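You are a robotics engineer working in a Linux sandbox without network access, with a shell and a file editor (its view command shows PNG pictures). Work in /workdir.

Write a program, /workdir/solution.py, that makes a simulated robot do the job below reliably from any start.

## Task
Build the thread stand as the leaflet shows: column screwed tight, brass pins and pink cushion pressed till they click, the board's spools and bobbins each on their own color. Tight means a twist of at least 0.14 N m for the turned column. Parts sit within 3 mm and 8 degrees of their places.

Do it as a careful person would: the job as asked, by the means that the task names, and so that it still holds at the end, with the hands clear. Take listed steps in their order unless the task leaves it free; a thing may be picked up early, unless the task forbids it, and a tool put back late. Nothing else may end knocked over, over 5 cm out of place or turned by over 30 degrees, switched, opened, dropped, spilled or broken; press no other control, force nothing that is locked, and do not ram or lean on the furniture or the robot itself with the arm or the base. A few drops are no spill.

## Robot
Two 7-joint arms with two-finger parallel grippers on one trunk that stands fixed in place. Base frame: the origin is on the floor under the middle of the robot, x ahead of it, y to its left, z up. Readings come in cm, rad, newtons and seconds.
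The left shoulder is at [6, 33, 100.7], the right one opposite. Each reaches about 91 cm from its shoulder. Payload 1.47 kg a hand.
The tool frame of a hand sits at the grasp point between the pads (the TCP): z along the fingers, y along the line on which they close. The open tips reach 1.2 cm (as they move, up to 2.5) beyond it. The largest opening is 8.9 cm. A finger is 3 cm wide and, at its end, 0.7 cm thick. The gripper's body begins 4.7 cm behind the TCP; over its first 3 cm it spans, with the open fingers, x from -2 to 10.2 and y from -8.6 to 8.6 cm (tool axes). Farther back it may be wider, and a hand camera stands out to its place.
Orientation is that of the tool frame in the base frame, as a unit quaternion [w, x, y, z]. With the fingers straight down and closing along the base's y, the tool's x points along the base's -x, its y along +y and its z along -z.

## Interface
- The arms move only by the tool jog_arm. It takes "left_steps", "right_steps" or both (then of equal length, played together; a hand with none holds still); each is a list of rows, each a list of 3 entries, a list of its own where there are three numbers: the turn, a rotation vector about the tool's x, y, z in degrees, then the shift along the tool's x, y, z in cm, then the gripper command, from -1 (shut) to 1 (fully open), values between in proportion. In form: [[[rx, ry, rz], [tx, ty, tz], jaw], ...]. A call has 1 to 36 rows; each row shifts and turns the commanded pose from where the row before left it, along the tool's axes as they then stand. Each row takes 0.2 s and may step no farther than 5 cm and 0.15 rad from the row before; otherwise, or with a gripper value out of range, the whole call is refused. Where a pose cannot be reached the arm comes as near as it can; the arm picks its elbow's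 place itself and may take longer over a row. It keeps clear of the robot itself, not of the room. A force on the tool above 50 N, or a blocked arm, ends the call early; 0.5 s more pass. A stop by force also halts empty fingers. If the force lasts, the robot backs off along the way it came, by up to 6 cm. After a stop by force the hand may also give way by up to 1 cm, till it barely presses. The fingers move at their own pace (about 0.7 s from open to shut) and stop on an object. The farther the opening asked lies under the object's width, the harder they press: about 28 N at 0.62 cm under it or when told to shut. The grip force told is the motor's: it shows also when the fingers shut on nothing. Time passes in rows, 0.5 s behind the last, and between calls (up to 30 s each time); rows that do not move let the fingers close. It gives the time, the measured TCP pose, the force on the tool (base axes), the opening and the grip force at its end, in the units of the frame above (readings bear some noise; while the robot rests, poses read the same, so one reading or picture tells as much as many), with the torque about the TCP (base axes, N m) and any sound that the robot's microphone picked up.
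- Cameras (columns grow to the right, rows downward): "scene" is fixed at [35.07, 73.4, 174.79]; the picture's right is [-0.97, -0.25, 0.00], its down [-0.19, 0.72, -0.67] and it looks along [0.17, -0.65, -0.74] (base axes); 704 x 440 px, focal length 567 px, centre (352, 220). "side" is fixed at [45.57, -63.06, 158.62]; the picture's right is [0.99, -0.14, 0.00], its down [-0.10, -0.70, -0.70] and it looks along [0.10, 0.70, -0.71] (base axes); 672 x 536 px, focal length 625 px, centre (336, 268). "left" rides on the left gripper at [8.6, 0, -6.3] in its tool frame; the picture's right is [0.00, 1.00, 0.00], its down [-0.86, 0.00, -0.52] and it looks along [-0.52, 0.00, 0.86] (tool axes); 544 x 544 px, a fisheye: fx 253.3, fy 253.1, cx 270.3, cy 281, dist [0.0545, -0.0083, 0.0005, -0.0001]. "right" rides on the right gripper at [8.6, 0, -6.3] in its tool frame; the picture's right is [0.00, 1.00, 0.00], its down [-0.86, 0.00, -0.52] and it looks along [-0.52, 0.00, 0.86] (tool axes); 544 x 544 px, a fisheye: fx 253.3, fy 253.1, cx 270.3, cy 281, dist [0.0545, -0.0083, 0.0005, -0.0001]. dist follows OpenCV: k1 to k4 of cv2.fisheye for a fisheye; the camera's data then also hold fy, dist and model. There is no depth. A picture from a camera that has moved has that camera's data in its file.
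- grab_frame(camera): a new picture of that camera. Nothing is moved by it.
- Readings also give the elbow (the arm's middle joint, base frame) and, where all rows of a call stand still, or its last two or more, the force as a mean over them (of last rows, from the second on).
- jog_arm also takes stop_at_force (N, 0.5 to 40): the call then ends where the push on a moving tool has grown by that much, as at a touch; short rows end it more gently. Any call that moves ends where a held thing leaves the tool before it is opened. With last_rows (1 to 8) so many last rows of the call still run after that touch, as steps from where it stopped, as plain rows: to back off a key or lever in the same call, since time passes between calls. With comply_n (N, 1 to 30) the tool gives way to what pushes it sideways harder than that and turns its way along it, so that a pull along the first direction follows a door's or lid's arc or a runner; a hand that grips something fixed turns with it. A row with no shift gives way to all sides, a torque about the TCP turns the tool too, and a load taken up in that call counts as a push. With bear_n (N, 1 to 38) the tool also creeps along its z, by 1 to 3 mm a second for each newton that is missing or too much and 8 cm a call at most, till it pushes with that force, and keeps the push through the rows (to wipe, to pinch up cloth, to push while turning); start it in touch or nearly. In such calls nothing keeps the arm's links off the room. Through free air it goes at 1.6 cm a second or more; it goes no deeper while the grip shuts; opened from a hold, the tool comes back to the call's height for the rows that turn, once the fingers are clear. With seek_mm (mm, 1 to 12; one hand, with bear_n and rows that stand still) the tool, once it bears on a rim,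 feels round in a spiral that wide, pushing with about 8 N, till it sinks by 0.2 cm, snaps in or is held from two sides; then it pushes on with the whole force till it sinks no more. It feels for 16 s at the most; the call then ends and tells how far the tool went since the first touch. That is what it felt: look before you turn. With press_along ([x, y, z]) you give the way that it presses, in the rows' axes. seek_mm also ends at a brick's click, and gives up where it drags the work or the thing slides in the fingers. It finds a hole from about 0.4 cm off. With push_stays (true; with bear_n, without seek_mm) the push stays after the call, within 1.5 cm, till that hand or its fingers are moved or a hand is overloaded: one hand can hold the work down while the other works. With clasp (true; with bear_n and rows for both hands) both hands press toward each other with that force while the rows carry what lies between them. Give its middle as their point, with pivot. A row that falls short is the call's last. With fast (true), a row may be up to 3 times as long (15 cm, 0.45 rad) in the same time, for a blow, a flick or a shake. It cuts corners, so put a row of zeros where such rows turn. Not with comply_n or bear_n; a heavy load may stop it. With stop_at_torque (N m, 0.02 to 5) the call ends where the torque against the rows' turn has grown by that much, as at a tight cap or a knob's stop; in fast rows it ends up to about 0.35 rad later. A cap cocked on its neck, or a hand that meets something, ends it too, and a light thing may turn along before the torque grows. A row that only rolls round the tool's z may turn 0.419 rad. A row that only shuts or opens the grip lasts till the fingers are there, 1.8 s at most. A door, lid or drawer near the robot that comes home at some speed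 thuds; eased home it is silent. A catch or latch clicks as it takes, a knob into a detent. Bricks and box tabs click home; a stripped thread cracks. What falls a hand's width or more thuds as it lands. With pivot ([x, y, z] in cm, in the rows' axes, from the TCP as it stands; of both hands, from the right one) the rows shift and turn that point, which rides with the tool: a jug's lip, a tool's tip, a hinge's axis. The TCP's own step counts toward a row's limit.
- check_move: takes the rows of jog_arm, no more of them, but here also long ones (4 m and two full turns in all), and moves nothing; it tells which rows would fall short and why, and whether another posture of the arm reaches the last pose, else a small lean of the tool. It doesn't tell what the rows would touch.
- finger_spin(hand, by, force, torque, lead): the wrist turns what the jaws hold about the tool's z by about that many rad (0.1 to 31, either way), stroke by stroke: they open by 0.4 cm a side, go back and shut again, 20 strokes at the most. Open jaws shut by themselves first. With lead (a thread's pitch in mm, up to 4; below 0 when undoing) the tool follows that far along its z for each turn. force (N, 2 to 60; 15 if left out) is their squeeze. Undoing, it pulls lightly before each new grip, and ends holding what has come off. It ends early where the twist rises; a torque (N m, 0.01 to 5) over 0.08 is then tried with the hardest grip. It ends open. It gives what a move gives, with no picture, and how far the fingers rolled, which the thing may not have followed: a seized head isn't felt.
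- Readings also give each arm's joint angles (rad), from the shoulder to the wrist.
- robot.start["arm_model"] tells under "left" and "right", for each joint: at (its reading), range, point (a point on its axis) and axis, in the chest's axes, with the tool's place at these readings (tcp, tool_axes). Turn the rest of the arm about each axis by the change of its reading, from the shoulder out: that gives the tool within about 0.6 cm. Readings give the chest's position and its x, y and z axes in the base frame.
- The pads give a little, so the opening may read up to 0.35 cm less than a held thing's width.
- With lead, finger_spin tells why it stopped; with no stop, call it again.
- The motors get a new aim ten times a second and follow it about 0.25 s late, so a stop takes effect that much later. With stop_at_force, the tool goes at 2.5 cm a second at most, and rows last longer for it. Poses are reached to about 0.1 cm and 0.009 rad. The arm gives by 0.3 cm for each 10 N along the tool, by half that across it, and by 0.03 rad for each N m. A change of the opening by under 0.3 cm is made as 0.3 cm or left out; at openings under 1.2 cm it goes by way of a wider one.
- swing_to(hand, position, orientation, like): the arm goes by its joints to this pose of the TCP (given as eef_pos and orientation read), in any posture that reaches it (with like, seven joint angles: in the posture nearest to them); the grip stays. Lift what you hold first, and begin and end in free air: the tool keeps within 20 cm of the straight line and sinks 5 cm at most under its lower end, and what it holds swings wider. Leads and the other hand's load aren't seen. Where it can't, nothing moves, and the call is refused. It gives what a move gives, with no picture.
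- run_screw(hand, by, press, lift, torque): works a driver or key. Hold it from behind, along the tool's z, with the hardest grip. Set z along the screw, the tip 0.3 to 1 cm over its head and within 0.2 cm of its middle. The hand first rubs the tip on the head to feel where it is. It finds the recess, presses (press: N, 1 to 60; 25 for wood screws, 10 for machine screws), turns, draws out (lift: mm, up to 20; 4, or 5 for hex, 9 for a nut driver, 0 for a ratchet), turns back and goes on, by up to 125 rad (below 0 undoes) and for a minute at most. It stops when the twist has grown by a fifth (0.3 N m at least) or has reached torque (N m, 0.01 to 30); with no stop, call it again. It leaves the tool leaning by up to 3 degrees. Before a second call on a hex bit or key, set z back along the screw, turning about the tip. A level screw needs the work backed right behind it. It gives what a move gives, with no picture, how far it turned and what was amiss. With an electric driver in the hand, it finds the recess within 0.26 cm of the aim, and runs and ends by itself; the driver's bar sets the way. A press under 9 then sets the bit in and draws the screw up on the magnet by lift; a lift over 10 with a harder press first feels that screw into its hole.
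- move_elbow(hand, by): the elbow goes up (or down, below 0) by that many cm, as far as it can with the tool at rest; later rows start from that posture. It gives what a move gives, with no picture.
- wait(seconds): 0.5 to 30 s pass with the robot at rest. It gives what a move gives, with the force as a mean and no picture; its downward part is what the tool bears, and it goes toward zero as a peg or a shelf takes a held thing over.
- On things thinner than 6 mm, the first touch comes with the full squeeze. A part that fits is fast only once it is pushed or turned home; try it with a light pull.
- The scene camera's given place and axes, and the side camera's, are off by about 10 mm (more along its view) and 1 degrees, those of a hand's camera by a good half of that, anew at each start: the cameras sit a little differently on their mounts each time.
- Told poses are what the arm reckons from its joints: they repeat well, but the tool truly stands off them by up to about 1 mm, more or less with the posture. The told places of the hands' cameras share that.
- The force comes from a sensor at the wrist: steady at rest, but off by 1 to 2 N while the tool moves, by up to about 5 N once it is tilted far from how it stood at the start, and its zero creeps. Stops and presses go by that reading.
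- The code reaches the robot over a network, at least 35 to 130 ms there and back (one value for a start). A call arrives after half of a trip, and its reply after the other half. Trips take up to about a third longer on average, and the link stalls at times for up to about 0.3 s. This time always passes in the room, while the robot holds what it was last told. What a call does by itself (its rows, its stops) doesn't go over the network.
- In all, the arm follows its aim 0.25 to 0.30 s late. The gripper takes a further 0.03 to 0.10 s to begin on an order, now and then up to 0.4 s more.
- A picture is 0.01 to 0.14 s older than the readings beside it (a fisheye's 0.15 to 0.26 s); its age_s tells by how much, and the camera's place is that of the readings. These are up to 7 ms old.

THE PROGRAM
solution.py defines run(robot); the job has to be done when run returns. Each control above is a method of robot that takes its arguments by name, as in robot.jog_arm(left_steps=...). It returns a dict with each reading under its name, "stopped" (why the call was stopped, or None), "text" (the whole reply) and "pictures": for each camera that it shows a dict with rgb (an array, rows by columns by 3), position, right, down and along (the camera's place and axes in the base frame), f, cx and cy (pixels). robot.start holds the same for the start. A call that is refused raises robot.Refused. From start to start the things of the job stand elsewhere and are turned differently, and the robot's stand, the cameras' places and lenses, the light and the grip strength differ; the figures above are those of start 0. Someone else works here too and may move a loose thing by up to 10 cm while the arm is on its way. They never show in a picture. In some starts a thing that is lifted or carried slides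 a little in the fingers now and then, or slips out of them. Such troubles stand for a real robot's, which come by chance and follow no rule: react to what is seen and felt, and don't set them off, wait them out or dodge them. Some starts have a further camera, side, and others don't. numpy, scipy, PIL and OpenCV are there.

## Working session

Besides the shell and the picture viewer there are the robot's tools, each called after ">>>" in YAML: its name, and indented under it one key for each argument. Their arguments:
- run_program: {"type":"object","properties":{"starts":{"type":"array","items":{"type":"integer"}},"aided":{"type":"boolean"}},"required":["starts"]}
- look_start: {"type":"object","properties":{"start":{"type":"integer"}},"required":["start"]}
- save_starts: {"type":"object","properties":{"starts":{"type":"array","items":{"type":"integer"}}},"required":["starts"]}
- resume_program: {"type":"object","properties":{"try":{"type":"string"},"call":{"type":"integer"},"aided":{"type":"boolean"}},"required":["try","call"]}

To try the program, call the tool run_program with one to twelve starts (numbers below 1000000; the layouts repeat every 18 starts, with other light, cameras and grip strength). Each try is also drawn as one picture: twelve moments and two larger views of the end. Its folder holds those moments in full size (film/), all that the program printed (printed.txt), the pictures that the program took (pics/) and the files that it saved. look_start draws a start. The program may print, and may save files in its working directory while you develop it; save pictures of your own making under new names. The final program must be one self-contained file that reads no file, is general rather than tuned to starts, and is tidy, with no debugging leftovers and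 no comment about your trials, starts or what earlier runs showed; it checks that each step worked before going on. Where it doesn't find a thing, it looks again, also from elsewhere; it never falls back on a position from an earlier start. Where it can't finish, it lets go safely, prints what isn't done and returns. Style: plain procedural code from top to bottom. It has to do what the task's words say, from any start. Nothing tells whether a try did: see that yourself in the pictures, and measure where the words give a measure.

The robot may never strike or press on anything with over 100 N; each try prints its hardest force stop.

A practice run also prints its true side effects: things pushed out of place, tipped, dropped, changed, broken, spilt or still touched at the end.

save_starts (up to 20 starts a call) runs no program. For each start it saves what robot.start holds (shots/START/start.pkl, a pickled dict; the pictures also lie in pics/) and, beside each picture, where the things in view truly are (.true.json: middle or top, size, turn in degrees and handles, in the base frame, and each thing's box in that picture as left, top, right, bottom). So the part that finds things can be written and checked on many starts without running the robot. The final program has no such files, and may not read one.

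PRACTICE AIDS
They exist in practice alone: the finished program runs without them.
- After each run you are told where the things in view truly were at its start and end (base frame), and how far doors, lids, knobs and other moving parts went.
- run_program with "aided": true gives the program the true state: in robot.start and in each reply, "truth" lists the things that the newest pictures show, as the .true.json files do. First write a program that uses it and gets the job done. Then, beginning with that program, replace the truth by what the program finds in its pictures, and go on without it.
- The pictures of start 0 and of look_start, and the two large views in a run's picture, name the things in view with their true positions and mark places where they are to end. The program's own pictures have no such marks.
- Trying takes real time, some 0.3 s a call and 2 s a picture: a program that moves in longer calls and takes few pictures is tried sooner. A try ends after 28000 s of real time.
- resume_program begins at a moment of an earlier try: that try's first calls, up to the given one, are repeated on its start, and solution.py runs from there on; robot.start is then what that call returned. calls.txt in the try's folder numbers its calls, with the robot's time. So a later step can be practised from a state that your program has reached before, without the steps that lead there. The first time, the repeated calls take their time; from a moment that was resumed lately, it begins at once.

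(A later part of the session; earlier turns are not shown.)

```bash
cd /workdir && ls && wc -l src/*.py && cat src/a_head.py src/b_hand.py
```

```text
allfind.sh
build.py
cal0.py
cam0.py
dev.sh
devlib.py
ed.py
fix0.pkl
lg.py
lsall.py
mont.py
pics
runs
shotlib.py
shots
solution.py
src
src_019
start0
t.py
t11.py
tcol.py
tdbg.py
tfind.py
thold.py
tlay.py
tlook.py
tlying.py
tpin.py
tplan.py
tprof.py
tprof2.py
tseat.py
tsharp.py
tzoom.py
undefined.py
v
   216 src/a_head.py
   318 src/b_hand.py
   186 src/c_look.py
   315 src/c_parts.py
   191 src/d_plan.py
   231 src/e_survey.py
   474 src/f_steps.py
    88 src/x_debug.py
    65 src/x_mech.py
    32 src/x_survey.py
    20 src/x_truth.py
  2136 total
"""Builds the thread stand in the leaflet's order: column, pins, spools, bobbins, collar, cushion.

Lengths are in cm. A part is a body of revolution, placed by the middle of its foot and by its
axis from foot to top. The dict "job" carries the robot, its last reading and all that was seen.
"""
import functools
import itertools

import cv2
import numpy as np
from scipy import ndimage
from scipy.optimize import least_squares
from scipy.spatial.transform import Rotation

HANDS = ("left", "right")
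COLOURS = ("yellow", "red", "green", "blue")
UP = np.array([0.0, 0.0, 1.0])
FINGERS_DOWN = np.diag([1.0, -1.0, -1.0])

# hull: cylinders (radius, from, to) that enclose the part; bands: the stretches that the pads may
# hold, as (from, to, width, least length of contact); two_way: either end may be the foot.
KINDS = {
    "column": dict(hull=[(1.48, 0, 1.9), (1.29, 0, 8.55), (0.38, 8.5, 10.2)], two_way=False,
                   bands=[(3.95, 8.5, 2.55, 2.0), (0.0, 1.6, 2.92, 1.3), (8.55, 10.2, 0.74, 1.2)]),
    "pin": dict(hull=[(0.25, 0, 7.6)], two_way=True, bands=[(3.2, 7.6, 0.5, 1.8)]),
    "spool": dict(hull=[(1.6, 0, 4.0)], two_way=True, bands=[(0.0, 4.0, 3.15, 1.4)]),
    "bobbin": dict(hull=[(1.0, 0, 1.2)], two_way=True, bands=[(0.0, 1.2, 2.0, 0.7)]),
    "collar": dict(hull=[(2.8, 0, 1.6)], two_way=False, bands=[(0.3, 1.6, 5.55, 0.7)]),
    "cushion": dict(hull=[(1.8, 0, 4.1), (2.35, 0.6, 3.8)], two_way=False, bands=[(1.2, 3.2, 4.65, 1.2)]),
}

# What a part looks like, from the middle of its foot to the middle of its top: radius, height and
# the paint of the stretch that begins there ("own" is the colour of a spool or bobbin).
PROFILES = {
    "column": [(0, 0, "dark"), (0.3, 0, "wood"), (1.42, 0, "wood"), (1.47, 1.58, "wood"), (0.99, 2.2, "wood"),
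               (0.91, 3.0, "wood"), (1.27, 3.92, "wood"), (1.26, 6.82, "wood"), (1.0, 7.44, "wood"),
               (1.25, 8.02, "wood"), (1.23, 8.5, "wood"), (0.4, 8.55, "wood"), (0.35, 10.2, "wood"), (0, 10.2, "")],
    "pin": [(0, 0, "brass"), (0.25, 0, "brass"), (0.25, 7.6, "brass"), (0, 7.6, "")],
    "spool": [(0, 0, "dark"), (0.28, 0, ""), (0.63, 0, "own"), (1.19, 0, ""), (1.47, 0, ""), (1.6, 0.15, ""),
              (1.56, 0.45, ""), (1.48, 0.48, "own"), (1.48, 3.52, ""), (1.56, 3.55, ""), (1.6, 3.85, ""), (1.47, 4, ""),
              (1.19, 4, "own"), (0.63, 4, ""), (0.28, 4, "dark"), (0, 4, "")],
    "bobbin": [(0, 0, "dark"), (0.24, 0, "own"), (1.01, 0.06, "own"), (1.01, 1.14, "own"), (0.24, 1.2, "dark"), (0, 1.2, "")],
    "collar": [(0, 0, "dark"), (0.4, 0, "wood"), (2.44, 0, "wood"), (2.74, 0.28, "wood"), (2.79, 1.25, "wood"),
               (2.56, 1.5, "wood"), (2.5, 0.56, "wood"), (0.4, 0.52, "dark"), (0, 0.52, "")],
    "cushion": [(0, 0, "dark"), (0.4, 0, "wood"), (1.76, 0, "wood"), (1.8, 0.5, "pink"), (2.13, 0.8, "pink"),
                (2.32, 1.7, "pink"), (2.33, 2.85, "pink"), (2.07, 3.56, "pink"), (1.3, 3.92, "pink"),
                (0.5, 4.08, "white"), (0, 4.1, "")],
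}

# The workplace in the frame of the base's top face: boxes as (from, to) along x, y and z.
BOARD = ((-10.0, 12.0), (-33.0, 33.0), (-4.0, -2.0))
TABLE = ((-14.0, 60.0), (-90.0, 90.0), (-9.0, -2.9))
PLATE = ((-6.6, 6.6), (-6.6, 6.6), (-4.0, 0.0))
RACK = ((-7.0, -4.6), (-29.0, -10.4), (-4.0, -0.4))
FIXTURES = (
    BOARD, TABLE, PLATE, RACK,
    ((-7.8, 7.8), (-3.1, 3.1), (-4.0, -1.0)),      # jig
    ((-3.1, 3.1), (-7.8, 7.8), (-4.0, -1.0)),
    ((10.1, 12.0), (-20.3, 20.3), (-4.0, -0.4)),   # the leaflet's ledge
    ((27.0, 60.0), (-90.0, 90.0), (-4.0, 40.0)),   # the machines at the back
)
LEAFLET = dict(foot=np.array([11.0, 0.0, -2.0]), lean=np.radians(27), half_width=20.9, length=33.0)
WOOL_CONE = dict(foot=np.array([23.0, -27.0, -2.9]), radius=4.8, height=15.5)
HOLES = dict(yellow=(-4.1, -4.1), red=(-4.1, 4.1), green=(4.1, -4.1), blue=(4.1, 4.1))
DOT_RADIUS = 2.14

# Where each kind ends, in the leaflet's order. height: of its foot over the base; entry: how much
# higher it meets its hole or peg; sink: how far below that it is surely in; play: how far off the
# middle it still goes in; proud: how much too high it stands till it is screwed or pressed home;
# gaps: how far above its place it may be let go.
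SEATS = {
    "column": dict(height=0.0, entry=1.3, sink=0.55, play=0.1, proud=0.3, gaps=(0.3,)),
    "pin": dict(height=-1.2, entry=1.2, sink=0.25, play=0.08, proud=0.4, gaps=(0,)),
    "spool": dict(height=0.0, entry=6.4, sink=1.0, play=0.25, proud=0, gaps=(0, 0.8, 1.6)),
    "bobbin": dict(height=4.0, entry=2.4, sink=0.8, play=0.18, proud=0, gaps=(0, 0.6, 1.1)),
    "collar": dict(height=8.5, entry=1.7, sink=0.7, play=0.1, proud=0, gaps=(0, 0.5)),
    "cushion": dict(height=9.0, entry=1.25, sink=0.55, play=0.1, proud=0.1, gaps=(0,)),
}
PUSH_FITS = ("pin", "cushion")
TIGHT = 0.2   # N m; a margin over the 0.14 asked for
CAMERA = np.array([8.6, 0.0, -6.3])
RELEASE_PLAY = 0.8
SAG = 1.3     # room under a carried part, beyond the usual, in case it slides in the fingers
GOOD_PLAN, FAIR_PLAN, POOR_GRIP = 3.8, 2.6, 1.5
SURE, FOUND, STILL_THERE, GONE = 2.2, 1.4, 1.1, 0.7   # marks on the scale of a pose's "quality"

# Paints as ranges (hue from, hue to, least saturation), once a picture is balanced on the board's grey.
BOARD_GREY = (0.485, 0.5, 0.515)
PAINTS = dict(yellow=[(37, 64, 0.5), (42, 64, 0.25)], red=[(-10, 7, 0.27)], green=[(100, 155, 0.2)],
              blue=[(213, 243, 0.24)], pink=[(-40, -10, 0.25)], wood=[(6, 26, 0.3), (4, 22, 0.15)],
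              brass=[(25, 48, 0.48)])


# ---------------------------------------------------------------- geometry

def unit(v):
    v = np.asarray(v, float)
    return v / np.maximum(np.linalg.norm(v, axis=-1, keepdims=True), 1e-9)


def turn(rotvec):
    return Rotation.from_rotvec(rotvec).as_matrix()


def angle_between(a, b):
    return np.degrees(np.arccos(np.clip(np.sum(unit(a) * unit(b), axis=-1), -1, 1)))


def ring(count):
    angles = np.arange(count) * 2 * np.pi / count
    return np.c_[np.cos(angles), np.sin(angles), 0 * angles]


def frame_along(axis, beside=(0.0, 1.0, 0.0)):
    """Frames whose z is the axis and whose y lies as near to `beside` as it can."""
    z = unit(axis)
    x = np.cross(beside, z)
    x = unit(np.where(np.linalg.norm(x, axis=-1, keepdims=True) < 0.05, np.cross(UP, z), x))
    return np.stack([x, np.cross(z, x), z], axis=-1)


def length_of(kind):
    return max(top for _, _, top in KINDS[kind]["hull"])


def radius_of(kind):
    return max(radius for radius, _, _ in KINDS[kind]["hull"])


def middle_of(part):
    return part["foot"] + part["axis"] * length_of(part["kind"]) / 2


def name_of(part):
    return (part.get("colour", "") + " " + part["kind"]).strip()


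def lies_flat(part):
    return abs(part["axis"][2]) < 0.3


def placed(part, foot, axis):
    return dict(part, foot=np.asarray(foot, float), axis=unit(axis))


def reversed_part(part):
    return placed(part, part["foot"] + part["axis"] * length_of(part["kind"]), -part["axis"])


def on_stand(job, point):
    """A point of the workplace's frame, in the robot's frame."""
    return job["stand"]["origin"] + np.asarray(point, float) @ job["stand"]["axes"].T


def on_base(job, point):
    """The same for the base itself, which has some play in its jig."""
    return job["base"][:3] + np.asarray(point, float) @ turn(job["base"][3] * UP).T


def in_stand(job, point):
    return (point - job["stand"]["origin"]) @ job["stand"]["axes"]


def corner_distance(*excesses):
    """Signed distance from a shape, given how far a point lies beyond each pair of its faces."""
    outside = np.sqrt(sum(np.maximum(e, 0) ** 2 for e in excesses))
    return outside + np.minimum(np.maximum.reduce(excesses), 0)


def box_distance(points, box):
    return corner_distance(*[np.abs(points[..., i] - (a + b) / 2) - (b - a) / 2
                             for i, (a, b) in enumerate(box)])


def hull_distance(points, foot, axis, hull):
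    offset = points - foot.astype(points.dtype)
    along = offset @ axis.astype(points.dtype)
    across = np.sqrt(np.maximum(np.einsum("...i,...i", offset, offset) - along ** 2, 0))
    return np.minimum.reduce([corner_distance(across - r, np.abs(along - (a + b) / 2) - (b - a) / 2)
                              for r, a, b in hull])


def part_distance(points, part):
    return hull_distance(points, part["foot"], part["axis"], KINDS[part["kind"]]["hull"])


def fixture_distance(job, points):
    if "stand" not in job:
        return points[..., 2] - job["shoulder"]["left"][2]
    local = in_stand(job, points).astype(np.float32)
    found = [box_distance(local, box) for box in FIXTURES]
    found.append(hull_distance(local, WOOL_CONE["foot"], UP, [(WOOL_CONE["radius"], 0, WOOL_CONE["height"])]))
    x, y, z = np.moveaxis(local - LEAFLET["foot"].astype(np.float32), -1, 0)
    sin, cos = float(np.sin(LEAFLET["lean"])), float(np.cos(LEAFLET["lean"]))
    found.append(corner_distance(z * sin - x * cos, np.abs(y) - LEAFLET["half_width"],
                                 x * sin + z * cos - LEAFLET["length"]))
    return np.minimum.reduce(found)


def scene_distance(job, points, parts):
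    """Distance of points from the fixtures and from these parts."""
    points = np.asarray(points, np.float32)
    flat = points.reshape(-1, 3)
    distance = fixture_distance(job, flat)
    for part in parts:
        reach = np.hypot(length_of(part["kind"]) / 2, radius_of(part["kind"])) + 7
        offset = flat - middle_of(part).astype(np.float32)
        near = np.einsum("ij,ij->i", offset, offset) < reach ** 2
        distance[near] = np.minimum(distance[near], part_distance(flat[near], part))
    return distance.reshape(points.shape[:-1])


def other_parts(job, part=None):
    """The parts whose place is known, without this one."""
    return [p for p in job["parts"] if "foot" in p and (part is None or p["id"] != part["id"])]


# ---------------------------------------------------------------- the hand and what it may touch

def tip_reach(width):
    """How far the finger tips stand beyond the TCP at this opening."""
    return np.sqrt(5.5 ** 2 - (width / 2 - 0.9) ** 2) - 3.0


def finger_balls(width):
    """Balls (x, y, z, radius) in the tool frame that fill both fingers."""
    pad, tip = width / 2, tip_reach(width)
    balls = [(x, pad + y, tip, 0) for x in (-1.5, 0, 1.5) for y in (0, 0.7)]
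    balls += [(x, pad + 0.35, tip - z, 0.35) for x in (-1.15, -0.55, 0, 0.55, 1.15) for z in (0.5, 1.2)]
    balls += [(x, pad + 0.48, tip - z, 0.48) for x in (-1.05, 0, 1.05) for z in (2.0, 2.7, 3.4)]
    balls += [(x, pad + 0.7, tip - 4.3, 0.7) for x in (-0.9, 0, 0.9)]
    return np.array([(x, side * y, z, r) for x, y, z, r in balls for side in (-1, 1)])


def body_balls(width):
    """Balls that fill the links, the gripper's body, its camera and the wrist."""
    pad, tip = width / 2, tip_reach(width)
    bend = np.arcsin((pad - 0.9) / 5.5) + 0.42
    knuckle = np.array([3.5 + 5 * np.sin(bend), -9.1 + 5 * np.cos(bend)])
    joint, root = np.array([pad + 2.6, tip - 6.1]), np.array([pad + 1.1, tip - 4.6])
    links = [(0, *knuckle, 0.9), (0, *(knuckle + joint) / 2, 0.9), (0, *(knuckle + (3.5, -9.1)) / 2, 0.9)]
    links += [(x, *at, 0.9) for x in (-0.7, 0.7) for at in (joint, root, (joint + root) / 2, (root + (2, -7.6)) / 2)]
    balls = [(x, side * y, z, r) for x, y, z, r in links for side in (-1, 1)]
    balls += [(x, y, -5.6, 1.0) for x in (-1.5, -0.5, 0.5, 1.5) for y in np.linspace(-4.2, 4.2, 8)]
    balls += [(0, y, z, r) for y, z, r in [(-2.6, -8, 3.0), (0, -8, 3.0), (2.6, -8, 3.0), (-1.7, -11, 3.5), (1.7, -11, 3.5)]]
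    balls += [(0, 0, -14, 4.4), (0, 0, -17, 5.4), (0, 0, -21, 5), (0, 0, -25, 5)]
    balls += [(-4.4, y, z, 1.5) for y in (-0.8, 0.8) for z in (-8.6, -10.9)]
    balls += [(9.2, 0, -7.9, 2.2), (7.2, 0, -9.9, 0.8), (5.9, 0, -10.9, 0.8), (4.6, 0, -11.9, 0.8)]
    return np.array(balls)


def hand_balls(width):
    return np.concatenate([finger_balls(width), body_balls(width)])


def part_balls(part):
    """Points on the rims of a part, as balls without size."""
    outward = ring(10) @ frame_along(part["axis"]).T
    points = [part["foot"] + height * part["axis"] + radius * outward
              for radius, low, high in KINDS[part["kind"]]["hull"]
              for height in np.linspace(low, high, 2 + int((high - low) / 1.5))]
    return np.pad(np.concatenate(points), ((0, 0), (0, 1)))


def ball_clearance(job, positions, frames, balls, parts):
    """For each tool pose, the least room between these balls and the scene."""
    least = []
    for i in range(0, len(positions), 500):
        points = positions[i:i + 500, None] + balls[:, :3] @ frames[i:i + 500].transpose(0, 2, 1)
        least.append((scene_distance(job, points, parts) - balls[:, 3]).min(axis=1))
    return np.concatenate(least) if least else np.zeros(0)


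def hand_clearance(job, positions, frames, width, load=None):
    """For each tool pose, the least room round the hand and its load."""
    parts = other_parts(job, load)
    room = ball_clearance(job, positions, frames, hand_balls(width), parts)
    for sag in (0, SAG) if load else ():
        room = np.minimum(room, ball_clearance(job, positions - sag * UP, frames, part_balls(load), parts))
    return room


def wrist_clearance(job, positions, frames):
    """The room under the last joint, which may hang 7.6 cm below the axis of a leaning tool."""
    along = frames[:, :, 2]
    joint = positions - 24.7 * along - 7.6 * (UP - along * along[:, 2:])
    return scene_distance(job, joint, other_parts(job)) - 6.0


def reach_margin(job, hand, positions, frames):
    """How much farther the arm could stretch at these tool poses."""
    along = frames[..., 2]
    wrist = positions - 24.7 * along - job["shoulder"][hand]
    axial = np.sum(wrist * along, axis=-1)
    radial = np.sqrt(np.maximum(np.sum(wrist ** 2, axis=-1) - axial ** 2, 0))
    return 64.6 - np.hypot(axial, radial - 7.6)


def bearing(job, hand, positions):
    offset = positions - job["shoulder"][hand]
    return np.arctan2(offset[..., 1], offset[..., 0])


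def coordinates(job, hand, positions, frames):
    """Tool poses as (x, y, z, lean about x, lean about y, roll); roll counts from the arm's bearing."""
    along = frames[..., 2]
    lean = unit(np.cross(-UP, along)) * np.arccos(np.clip(-along[..., 2:], -1, 1))
    side = np.einsum("...ji,...j->...i", turn(lean), frames[..., 0])
    roll = np.arctan2(side[..., 1], side[..., 0]) - bearing(job, hand, positions)
    return np.concatenate([positions, lean[..., :2], ((roll + np.pi) % (2 * np.pi) - np.pi)[..., None]], axis=-1)


def poses_at(job, hand, coords):
    positions = coords[..., :3]
    yaw = coords[..., 5] + bearing(job, hand, positions)
    lean = np.concatenate([coords[..., 3:5], 0 * coords[..., :1]], axis=-1)
    return positions, turn(lean) @ turn(yaw[..., None] * UP) @ FINGERS_DOWN


def comfort(job, hand, positions, frames, rise):
    """How well the arm can take these poses and rise from them; -inf where it cannot."""
    coords = coordinates(job, hand, positions, frames)
    reach = np.minimum(reach_margin(job, hand, positions, frames),
                       reach_margin(job, hand, positions + rise * UP, frames))
    lean, roll = np.degrees(np.hypot(coords[:, 3], coords[:, 4])), np.degrees(np.abs(coords[:, 5]))
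    score = 0.3 * np.minimum(reach, 2.5) - (lean / 60) ** 2 - 0.4 * (roll / 140) ** 2
    return np.where((reach > 0.6) & (roll < 145), score, -np.inf)


# ---------------------------------------------------------------- moving

def call(job, control, **arguments):
    reply = getattr(job["robot"], control)(**arguments)
    job["reading"] = reply
    job["heard"] += str(reply.get("heard", ""))
    for hand, load in job["load"].items():
        if load and job["jaw"][hand] == -1 and width_of(job, hand) < 0.4 * load["width"]:
            job["load"][hand] = None
    return reply


def pose_of(job, hand):
    w, x, y, z = job["reading"][hand + "_orientation"]
    return job["reading"][hand + "_eef_pos"] - job["offset"][hand], Rotation.from_quat([x, y, z, w]).as_matrix()


def present(job, hand):
    """The hand's coordinates; the last joint tells on which side a roll near a half turn lies."""
    coords = coordinates(job, hand, *pose_of(job, hand))
    wound = job["reading"][hand + "_joint angles"][6] * (1 if hand == "left" else -1)
    coords[5] += 2 * np.pi * np.round((wound - coords[5]) / (2 * np.pi))
    return coords


def width_of(job, hand):
    return job["reading"][hand + "_width"]


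def force_on(job, hand):
    return np.array(job["reading"].get(hand + "_mean force", job["reading"][hand + "_force"]))


def rows_through(job, hand, positions, frames):
    """The rows that lead from the present pose through these poses."""
    position, frame = pose_of(job, hand)
    rows = []
    for next_position, next_frame in zip(positions, frames):
        rotation = Rotation.from_matrix(frame.T @ next_frame).as_rotvec(degrees=True)
        rows.append([rotation.tolist(), ((next_position - position) @ frame).tolist(), job["jaw"][hand]])
        position, frame = next_position, next_frame
    return rows


def still_rows(job, hand, count):
    return [[[0, 0, 0], [0, 0, 0], job["jaw"][hand]] for _ in range(count)]


def jog(job, hand, rows, **options):
    """Plays rows; returns why they were stopped, or None."""
    for i in range(0, len(rows), 36):
        stopped = call(job, "jog_arm", **{hand + "_steps": rows[i:i + 36]}, **options)["stopped"]
        if stopped:
            return stopped
    return None


def steady_force(job, hand):
    jog(job, hand, still_rows(job, hand, 3))
    return force_on(job, hand)


def shift(job, hand, offset, step=1.0, rest=0, **options):
    """Moves the tool along a straight line without turning it, then rests for so many rows."""
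    count = max(1, int(np.ceil(np.linalg.norm(offset) / step)))
    row = [[0, 0, 0], (np.asarray(offset) @ pose_of(job, hand)[1] / count).tolist(), job["jaw"][hand]]
    return jog(job, hand, [row] * count + still_rows(job, hand, rest), **options)


def set_opening(job, hand, width):
    job["jaw"][hand] = float(np.clip(width / 4.44 - 1, -1, 1))
    jog(job, hand, still_rows(job, hand, 1))


def spread(waypoints, step, step_angle):
    """Coordinates along the straight stretches between waypoints, without the first."""
    coords = []
    for a, b in zip(waypoints, waypoints[1:]):
        distance = np.linalg.norm(b[:3] - a[:3])
        angle = np.linalg.norm(b[3:] - a[3:]) + distance / 40
        count = int(np.ceil(max(distance / step, angle / step_angle, 1e-6)))
        coords += [a + (b - a) * (i + 1) / count for i in range(count)]
    return np.array(coords)


def move_straight(job, hand, position, frame, step=2.0, **options):
    ends = [present(job, hand), coordinates(job, hand, position, frame)]
    return jog(job, hand, rows_through(job, hand, *poses_at(job, hand, spread(ends, step, 0.13))), **options)


def settle_at(job, hand, position, frame, **options):
    """Goes to a nearby pose and corrects what the joints' steps leave over."""
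    stopped = move_straight(job, hand, position, frame, **options)
    for _ in range(2):
        if stopped or np.linalg.norm(pose_of(job, hand)[0] - position) < 0.08:
            break
        stopped = move_straight(job, hand, position, frame, **options)
    return stopped


def way_out(job, hand, position, frame, width, load=None):
    """The end of a short straight way from a pose into free air, or None."""
    balls = np.concatenate([hand_balls(width)] + ([part_balls(load)] if load else []))
    back, upward = -frame[:, 2], UP if load else unit(UP - frame[:, 1] * frame[2, 1])
    ways = [back, unit(back + upward), upward][::-1 if load else 1] + [unit(back + side * frame[:, 0]) for side in (0.5, -0.5)]
    for room, way in itertools.product((1.3, 0.6), ways):
        positions = position + np.arange(0, 10.1, 0.3)[:, None] * way
        frames = np.tile(frame, (len(positions), 1, 1))
        clear = ball_clearance(job, positions, frames, balls, other_parts(job, load))
        passable = (clear > min(clear[0], 0.2) - 0.08) & (reach_margin(job, hand, positions, frames) > 0.4)
        free = np.flatnonzero(np.logical_and.accumulate(passable) & (clear > room))
        if len(free):
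            return positions[max(free[free <= free[0] + (SAG / 0.3 if load else 0)][-1], 1)]
    return None


def withdraw(job, hand):
    """Takes the hand, and its load with it, straight out into free air."""
    position, frame = pose_of(job, hand)
    end = way_out(job, hand, position, frame, width_of(job, hand), job["load"][hand])
    move_straight(job, hand, position + 3 * UP if end is None else end, frame, step=0.8, stop_at_force=25)


def routes(job, hand, start, goal, loaded):
    """Waypoint lists from start to goal, the short and low ones first."""
    rng = np.random.default_rng(0)
    found = []
    for trial in range(500):
        boldness = min(1.0, trial / 250)
        first, last = start.copy(), goal.copy()
        level = min(start[2], goal[2]) + rng.uniform(0, 8 + 14 * boldness)
        for point in (first, last):
            if rng.random() < 0.3:
                point[:3] -= poses_at(job, hand, point)[1][:, 2] * rng.uniform(2, 8)
            else:
                point[2] = max(point[2], level - rng.uniform(0, 8) * rng.integers(2))
        via = first + (last - first) * rng.uniform(0.1, 0.9)
        if rng.random() < 0.7:
            via[2] = max(via[2], level)
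            via[:2] += rng.normal((-4, 0), 5) * boldness
            via[3:] = first[3:] + (last[3:] - first[3:]) * rng.random(3)
            heading = bearing(job, hand, via[:3])
            via[3:5] += np.array([np.sin(heading), -np.cos(heading)]) * rng.uniform(0, 0.6) * boldness
        found.append(np.array([start, first, via, last, goal]))
    found.append(np.array([start, *np.linspace(start, goal, 5)[1:]]))
    found = np.array(found)
    steps = np.diff(found, axis=1)
    lengths = np.linalg.norm(steps[..., :3], axis=2) + 4 * np.linalg.norm(steps[..., 3:], axis=2)
    heights = (found[:, 1:, 2] + found[:, :-1, 2]) / 2 - min(start[2], goal[2])
    cost = (lengths * (1 + (0.15 if loaded else 0) * heights)).sum(axis=1)
    return found[np.argsort(cost)]


def in_reach(job, hand, positions, frames):
    """Asks the robot whether the arm can follow these poses."""
    keep = np.unique(np.linspace(len(positions) - 1, 0, min(30, len(positions))).round().astype(int))
    rows = rows_through(job, hand, positions[keep], frames[keep])
    return "fall short" not in job["robot"].check_move(**{hand + "_steps": rows})["text"]


def find_route(job, hand, position, frame, width):
    """Coordinates of a way to this pose on which the hand and its load touch nothing, or None."""
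    load = job["load"][hand]
    start, goal = present(job, hand), coordinates(job, hand, position, frame)
    ends = hand_clearance(job, *poses_at(job, hand, np.array([start, goal])), width, load)
    refusals = 0
    for waypoints in routes(job, hand, start, goal, load is not None):
        coords = spread(waypoints, 1.0, 0.07)
        positions, frames = poses_at(job, hand, coords)
        if reach_margin(job, hand, positions, frames).min() < 0.3:
            continue
        if load:
            carried = in_stand(job, positions + frames @ middle_of(load))[:, 0]
            if carried.min() < min(carried[0], carried[-1], BOARD[0][0] + 3) - 0.3:
                continue
        needed = np.minimum.reduce([ends[0] - 0.15 + 0.2 * np.linalg.norm(positions - start[:3], axis=1),
                                    ends[1] - 0.15 + 0.2 * np.linalg.norm(positions - goal[:3], axis=1),
                                    np.full(len(coords), 1.3)])
        if any((hand_clearance(job, positions[i::4], frames[i::4], width, load) < needed[i::4]).any() for i in range(4)):
            continue
        if wrist_clearance(job, positions, frames).min() < 0:
            continue
        if in_reach(job, hand, positions, frames):
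            return waypoints
        refusals += 1
        if refusals > 5:
            break
    return None


def travel(job, hand, position, frame, opening=None):
    """Takes the hand to a pose through free air; an empty hand may change its opening on the way."""
    width = width_of(job, hand)
    if opening is not None and opening < width - 0.3 and width > 8:
        set_opening(job, hand, opening)
        width = opening
    waypoints = find_route(job, hand, position, frame, width if opening is None else max(width, opening))
    if waypoints is None:
        return False
    if opening is not None:
        job["jaw"][hand] = float(np.clip(opening / 4.44 - 1, -1, 1))
    coords = spread(waypoints, 2.0 if job["load"][hand] else 3.5, 0.135)
    stopped = jog(job, hand, rows_through(job, hand, *poses_at(job, hand, coords)) + still_rows(job, hand, 2))
    return not stopped and np.linalg.norm(pose_of(job, hand)[0] - position) < 1.0
```

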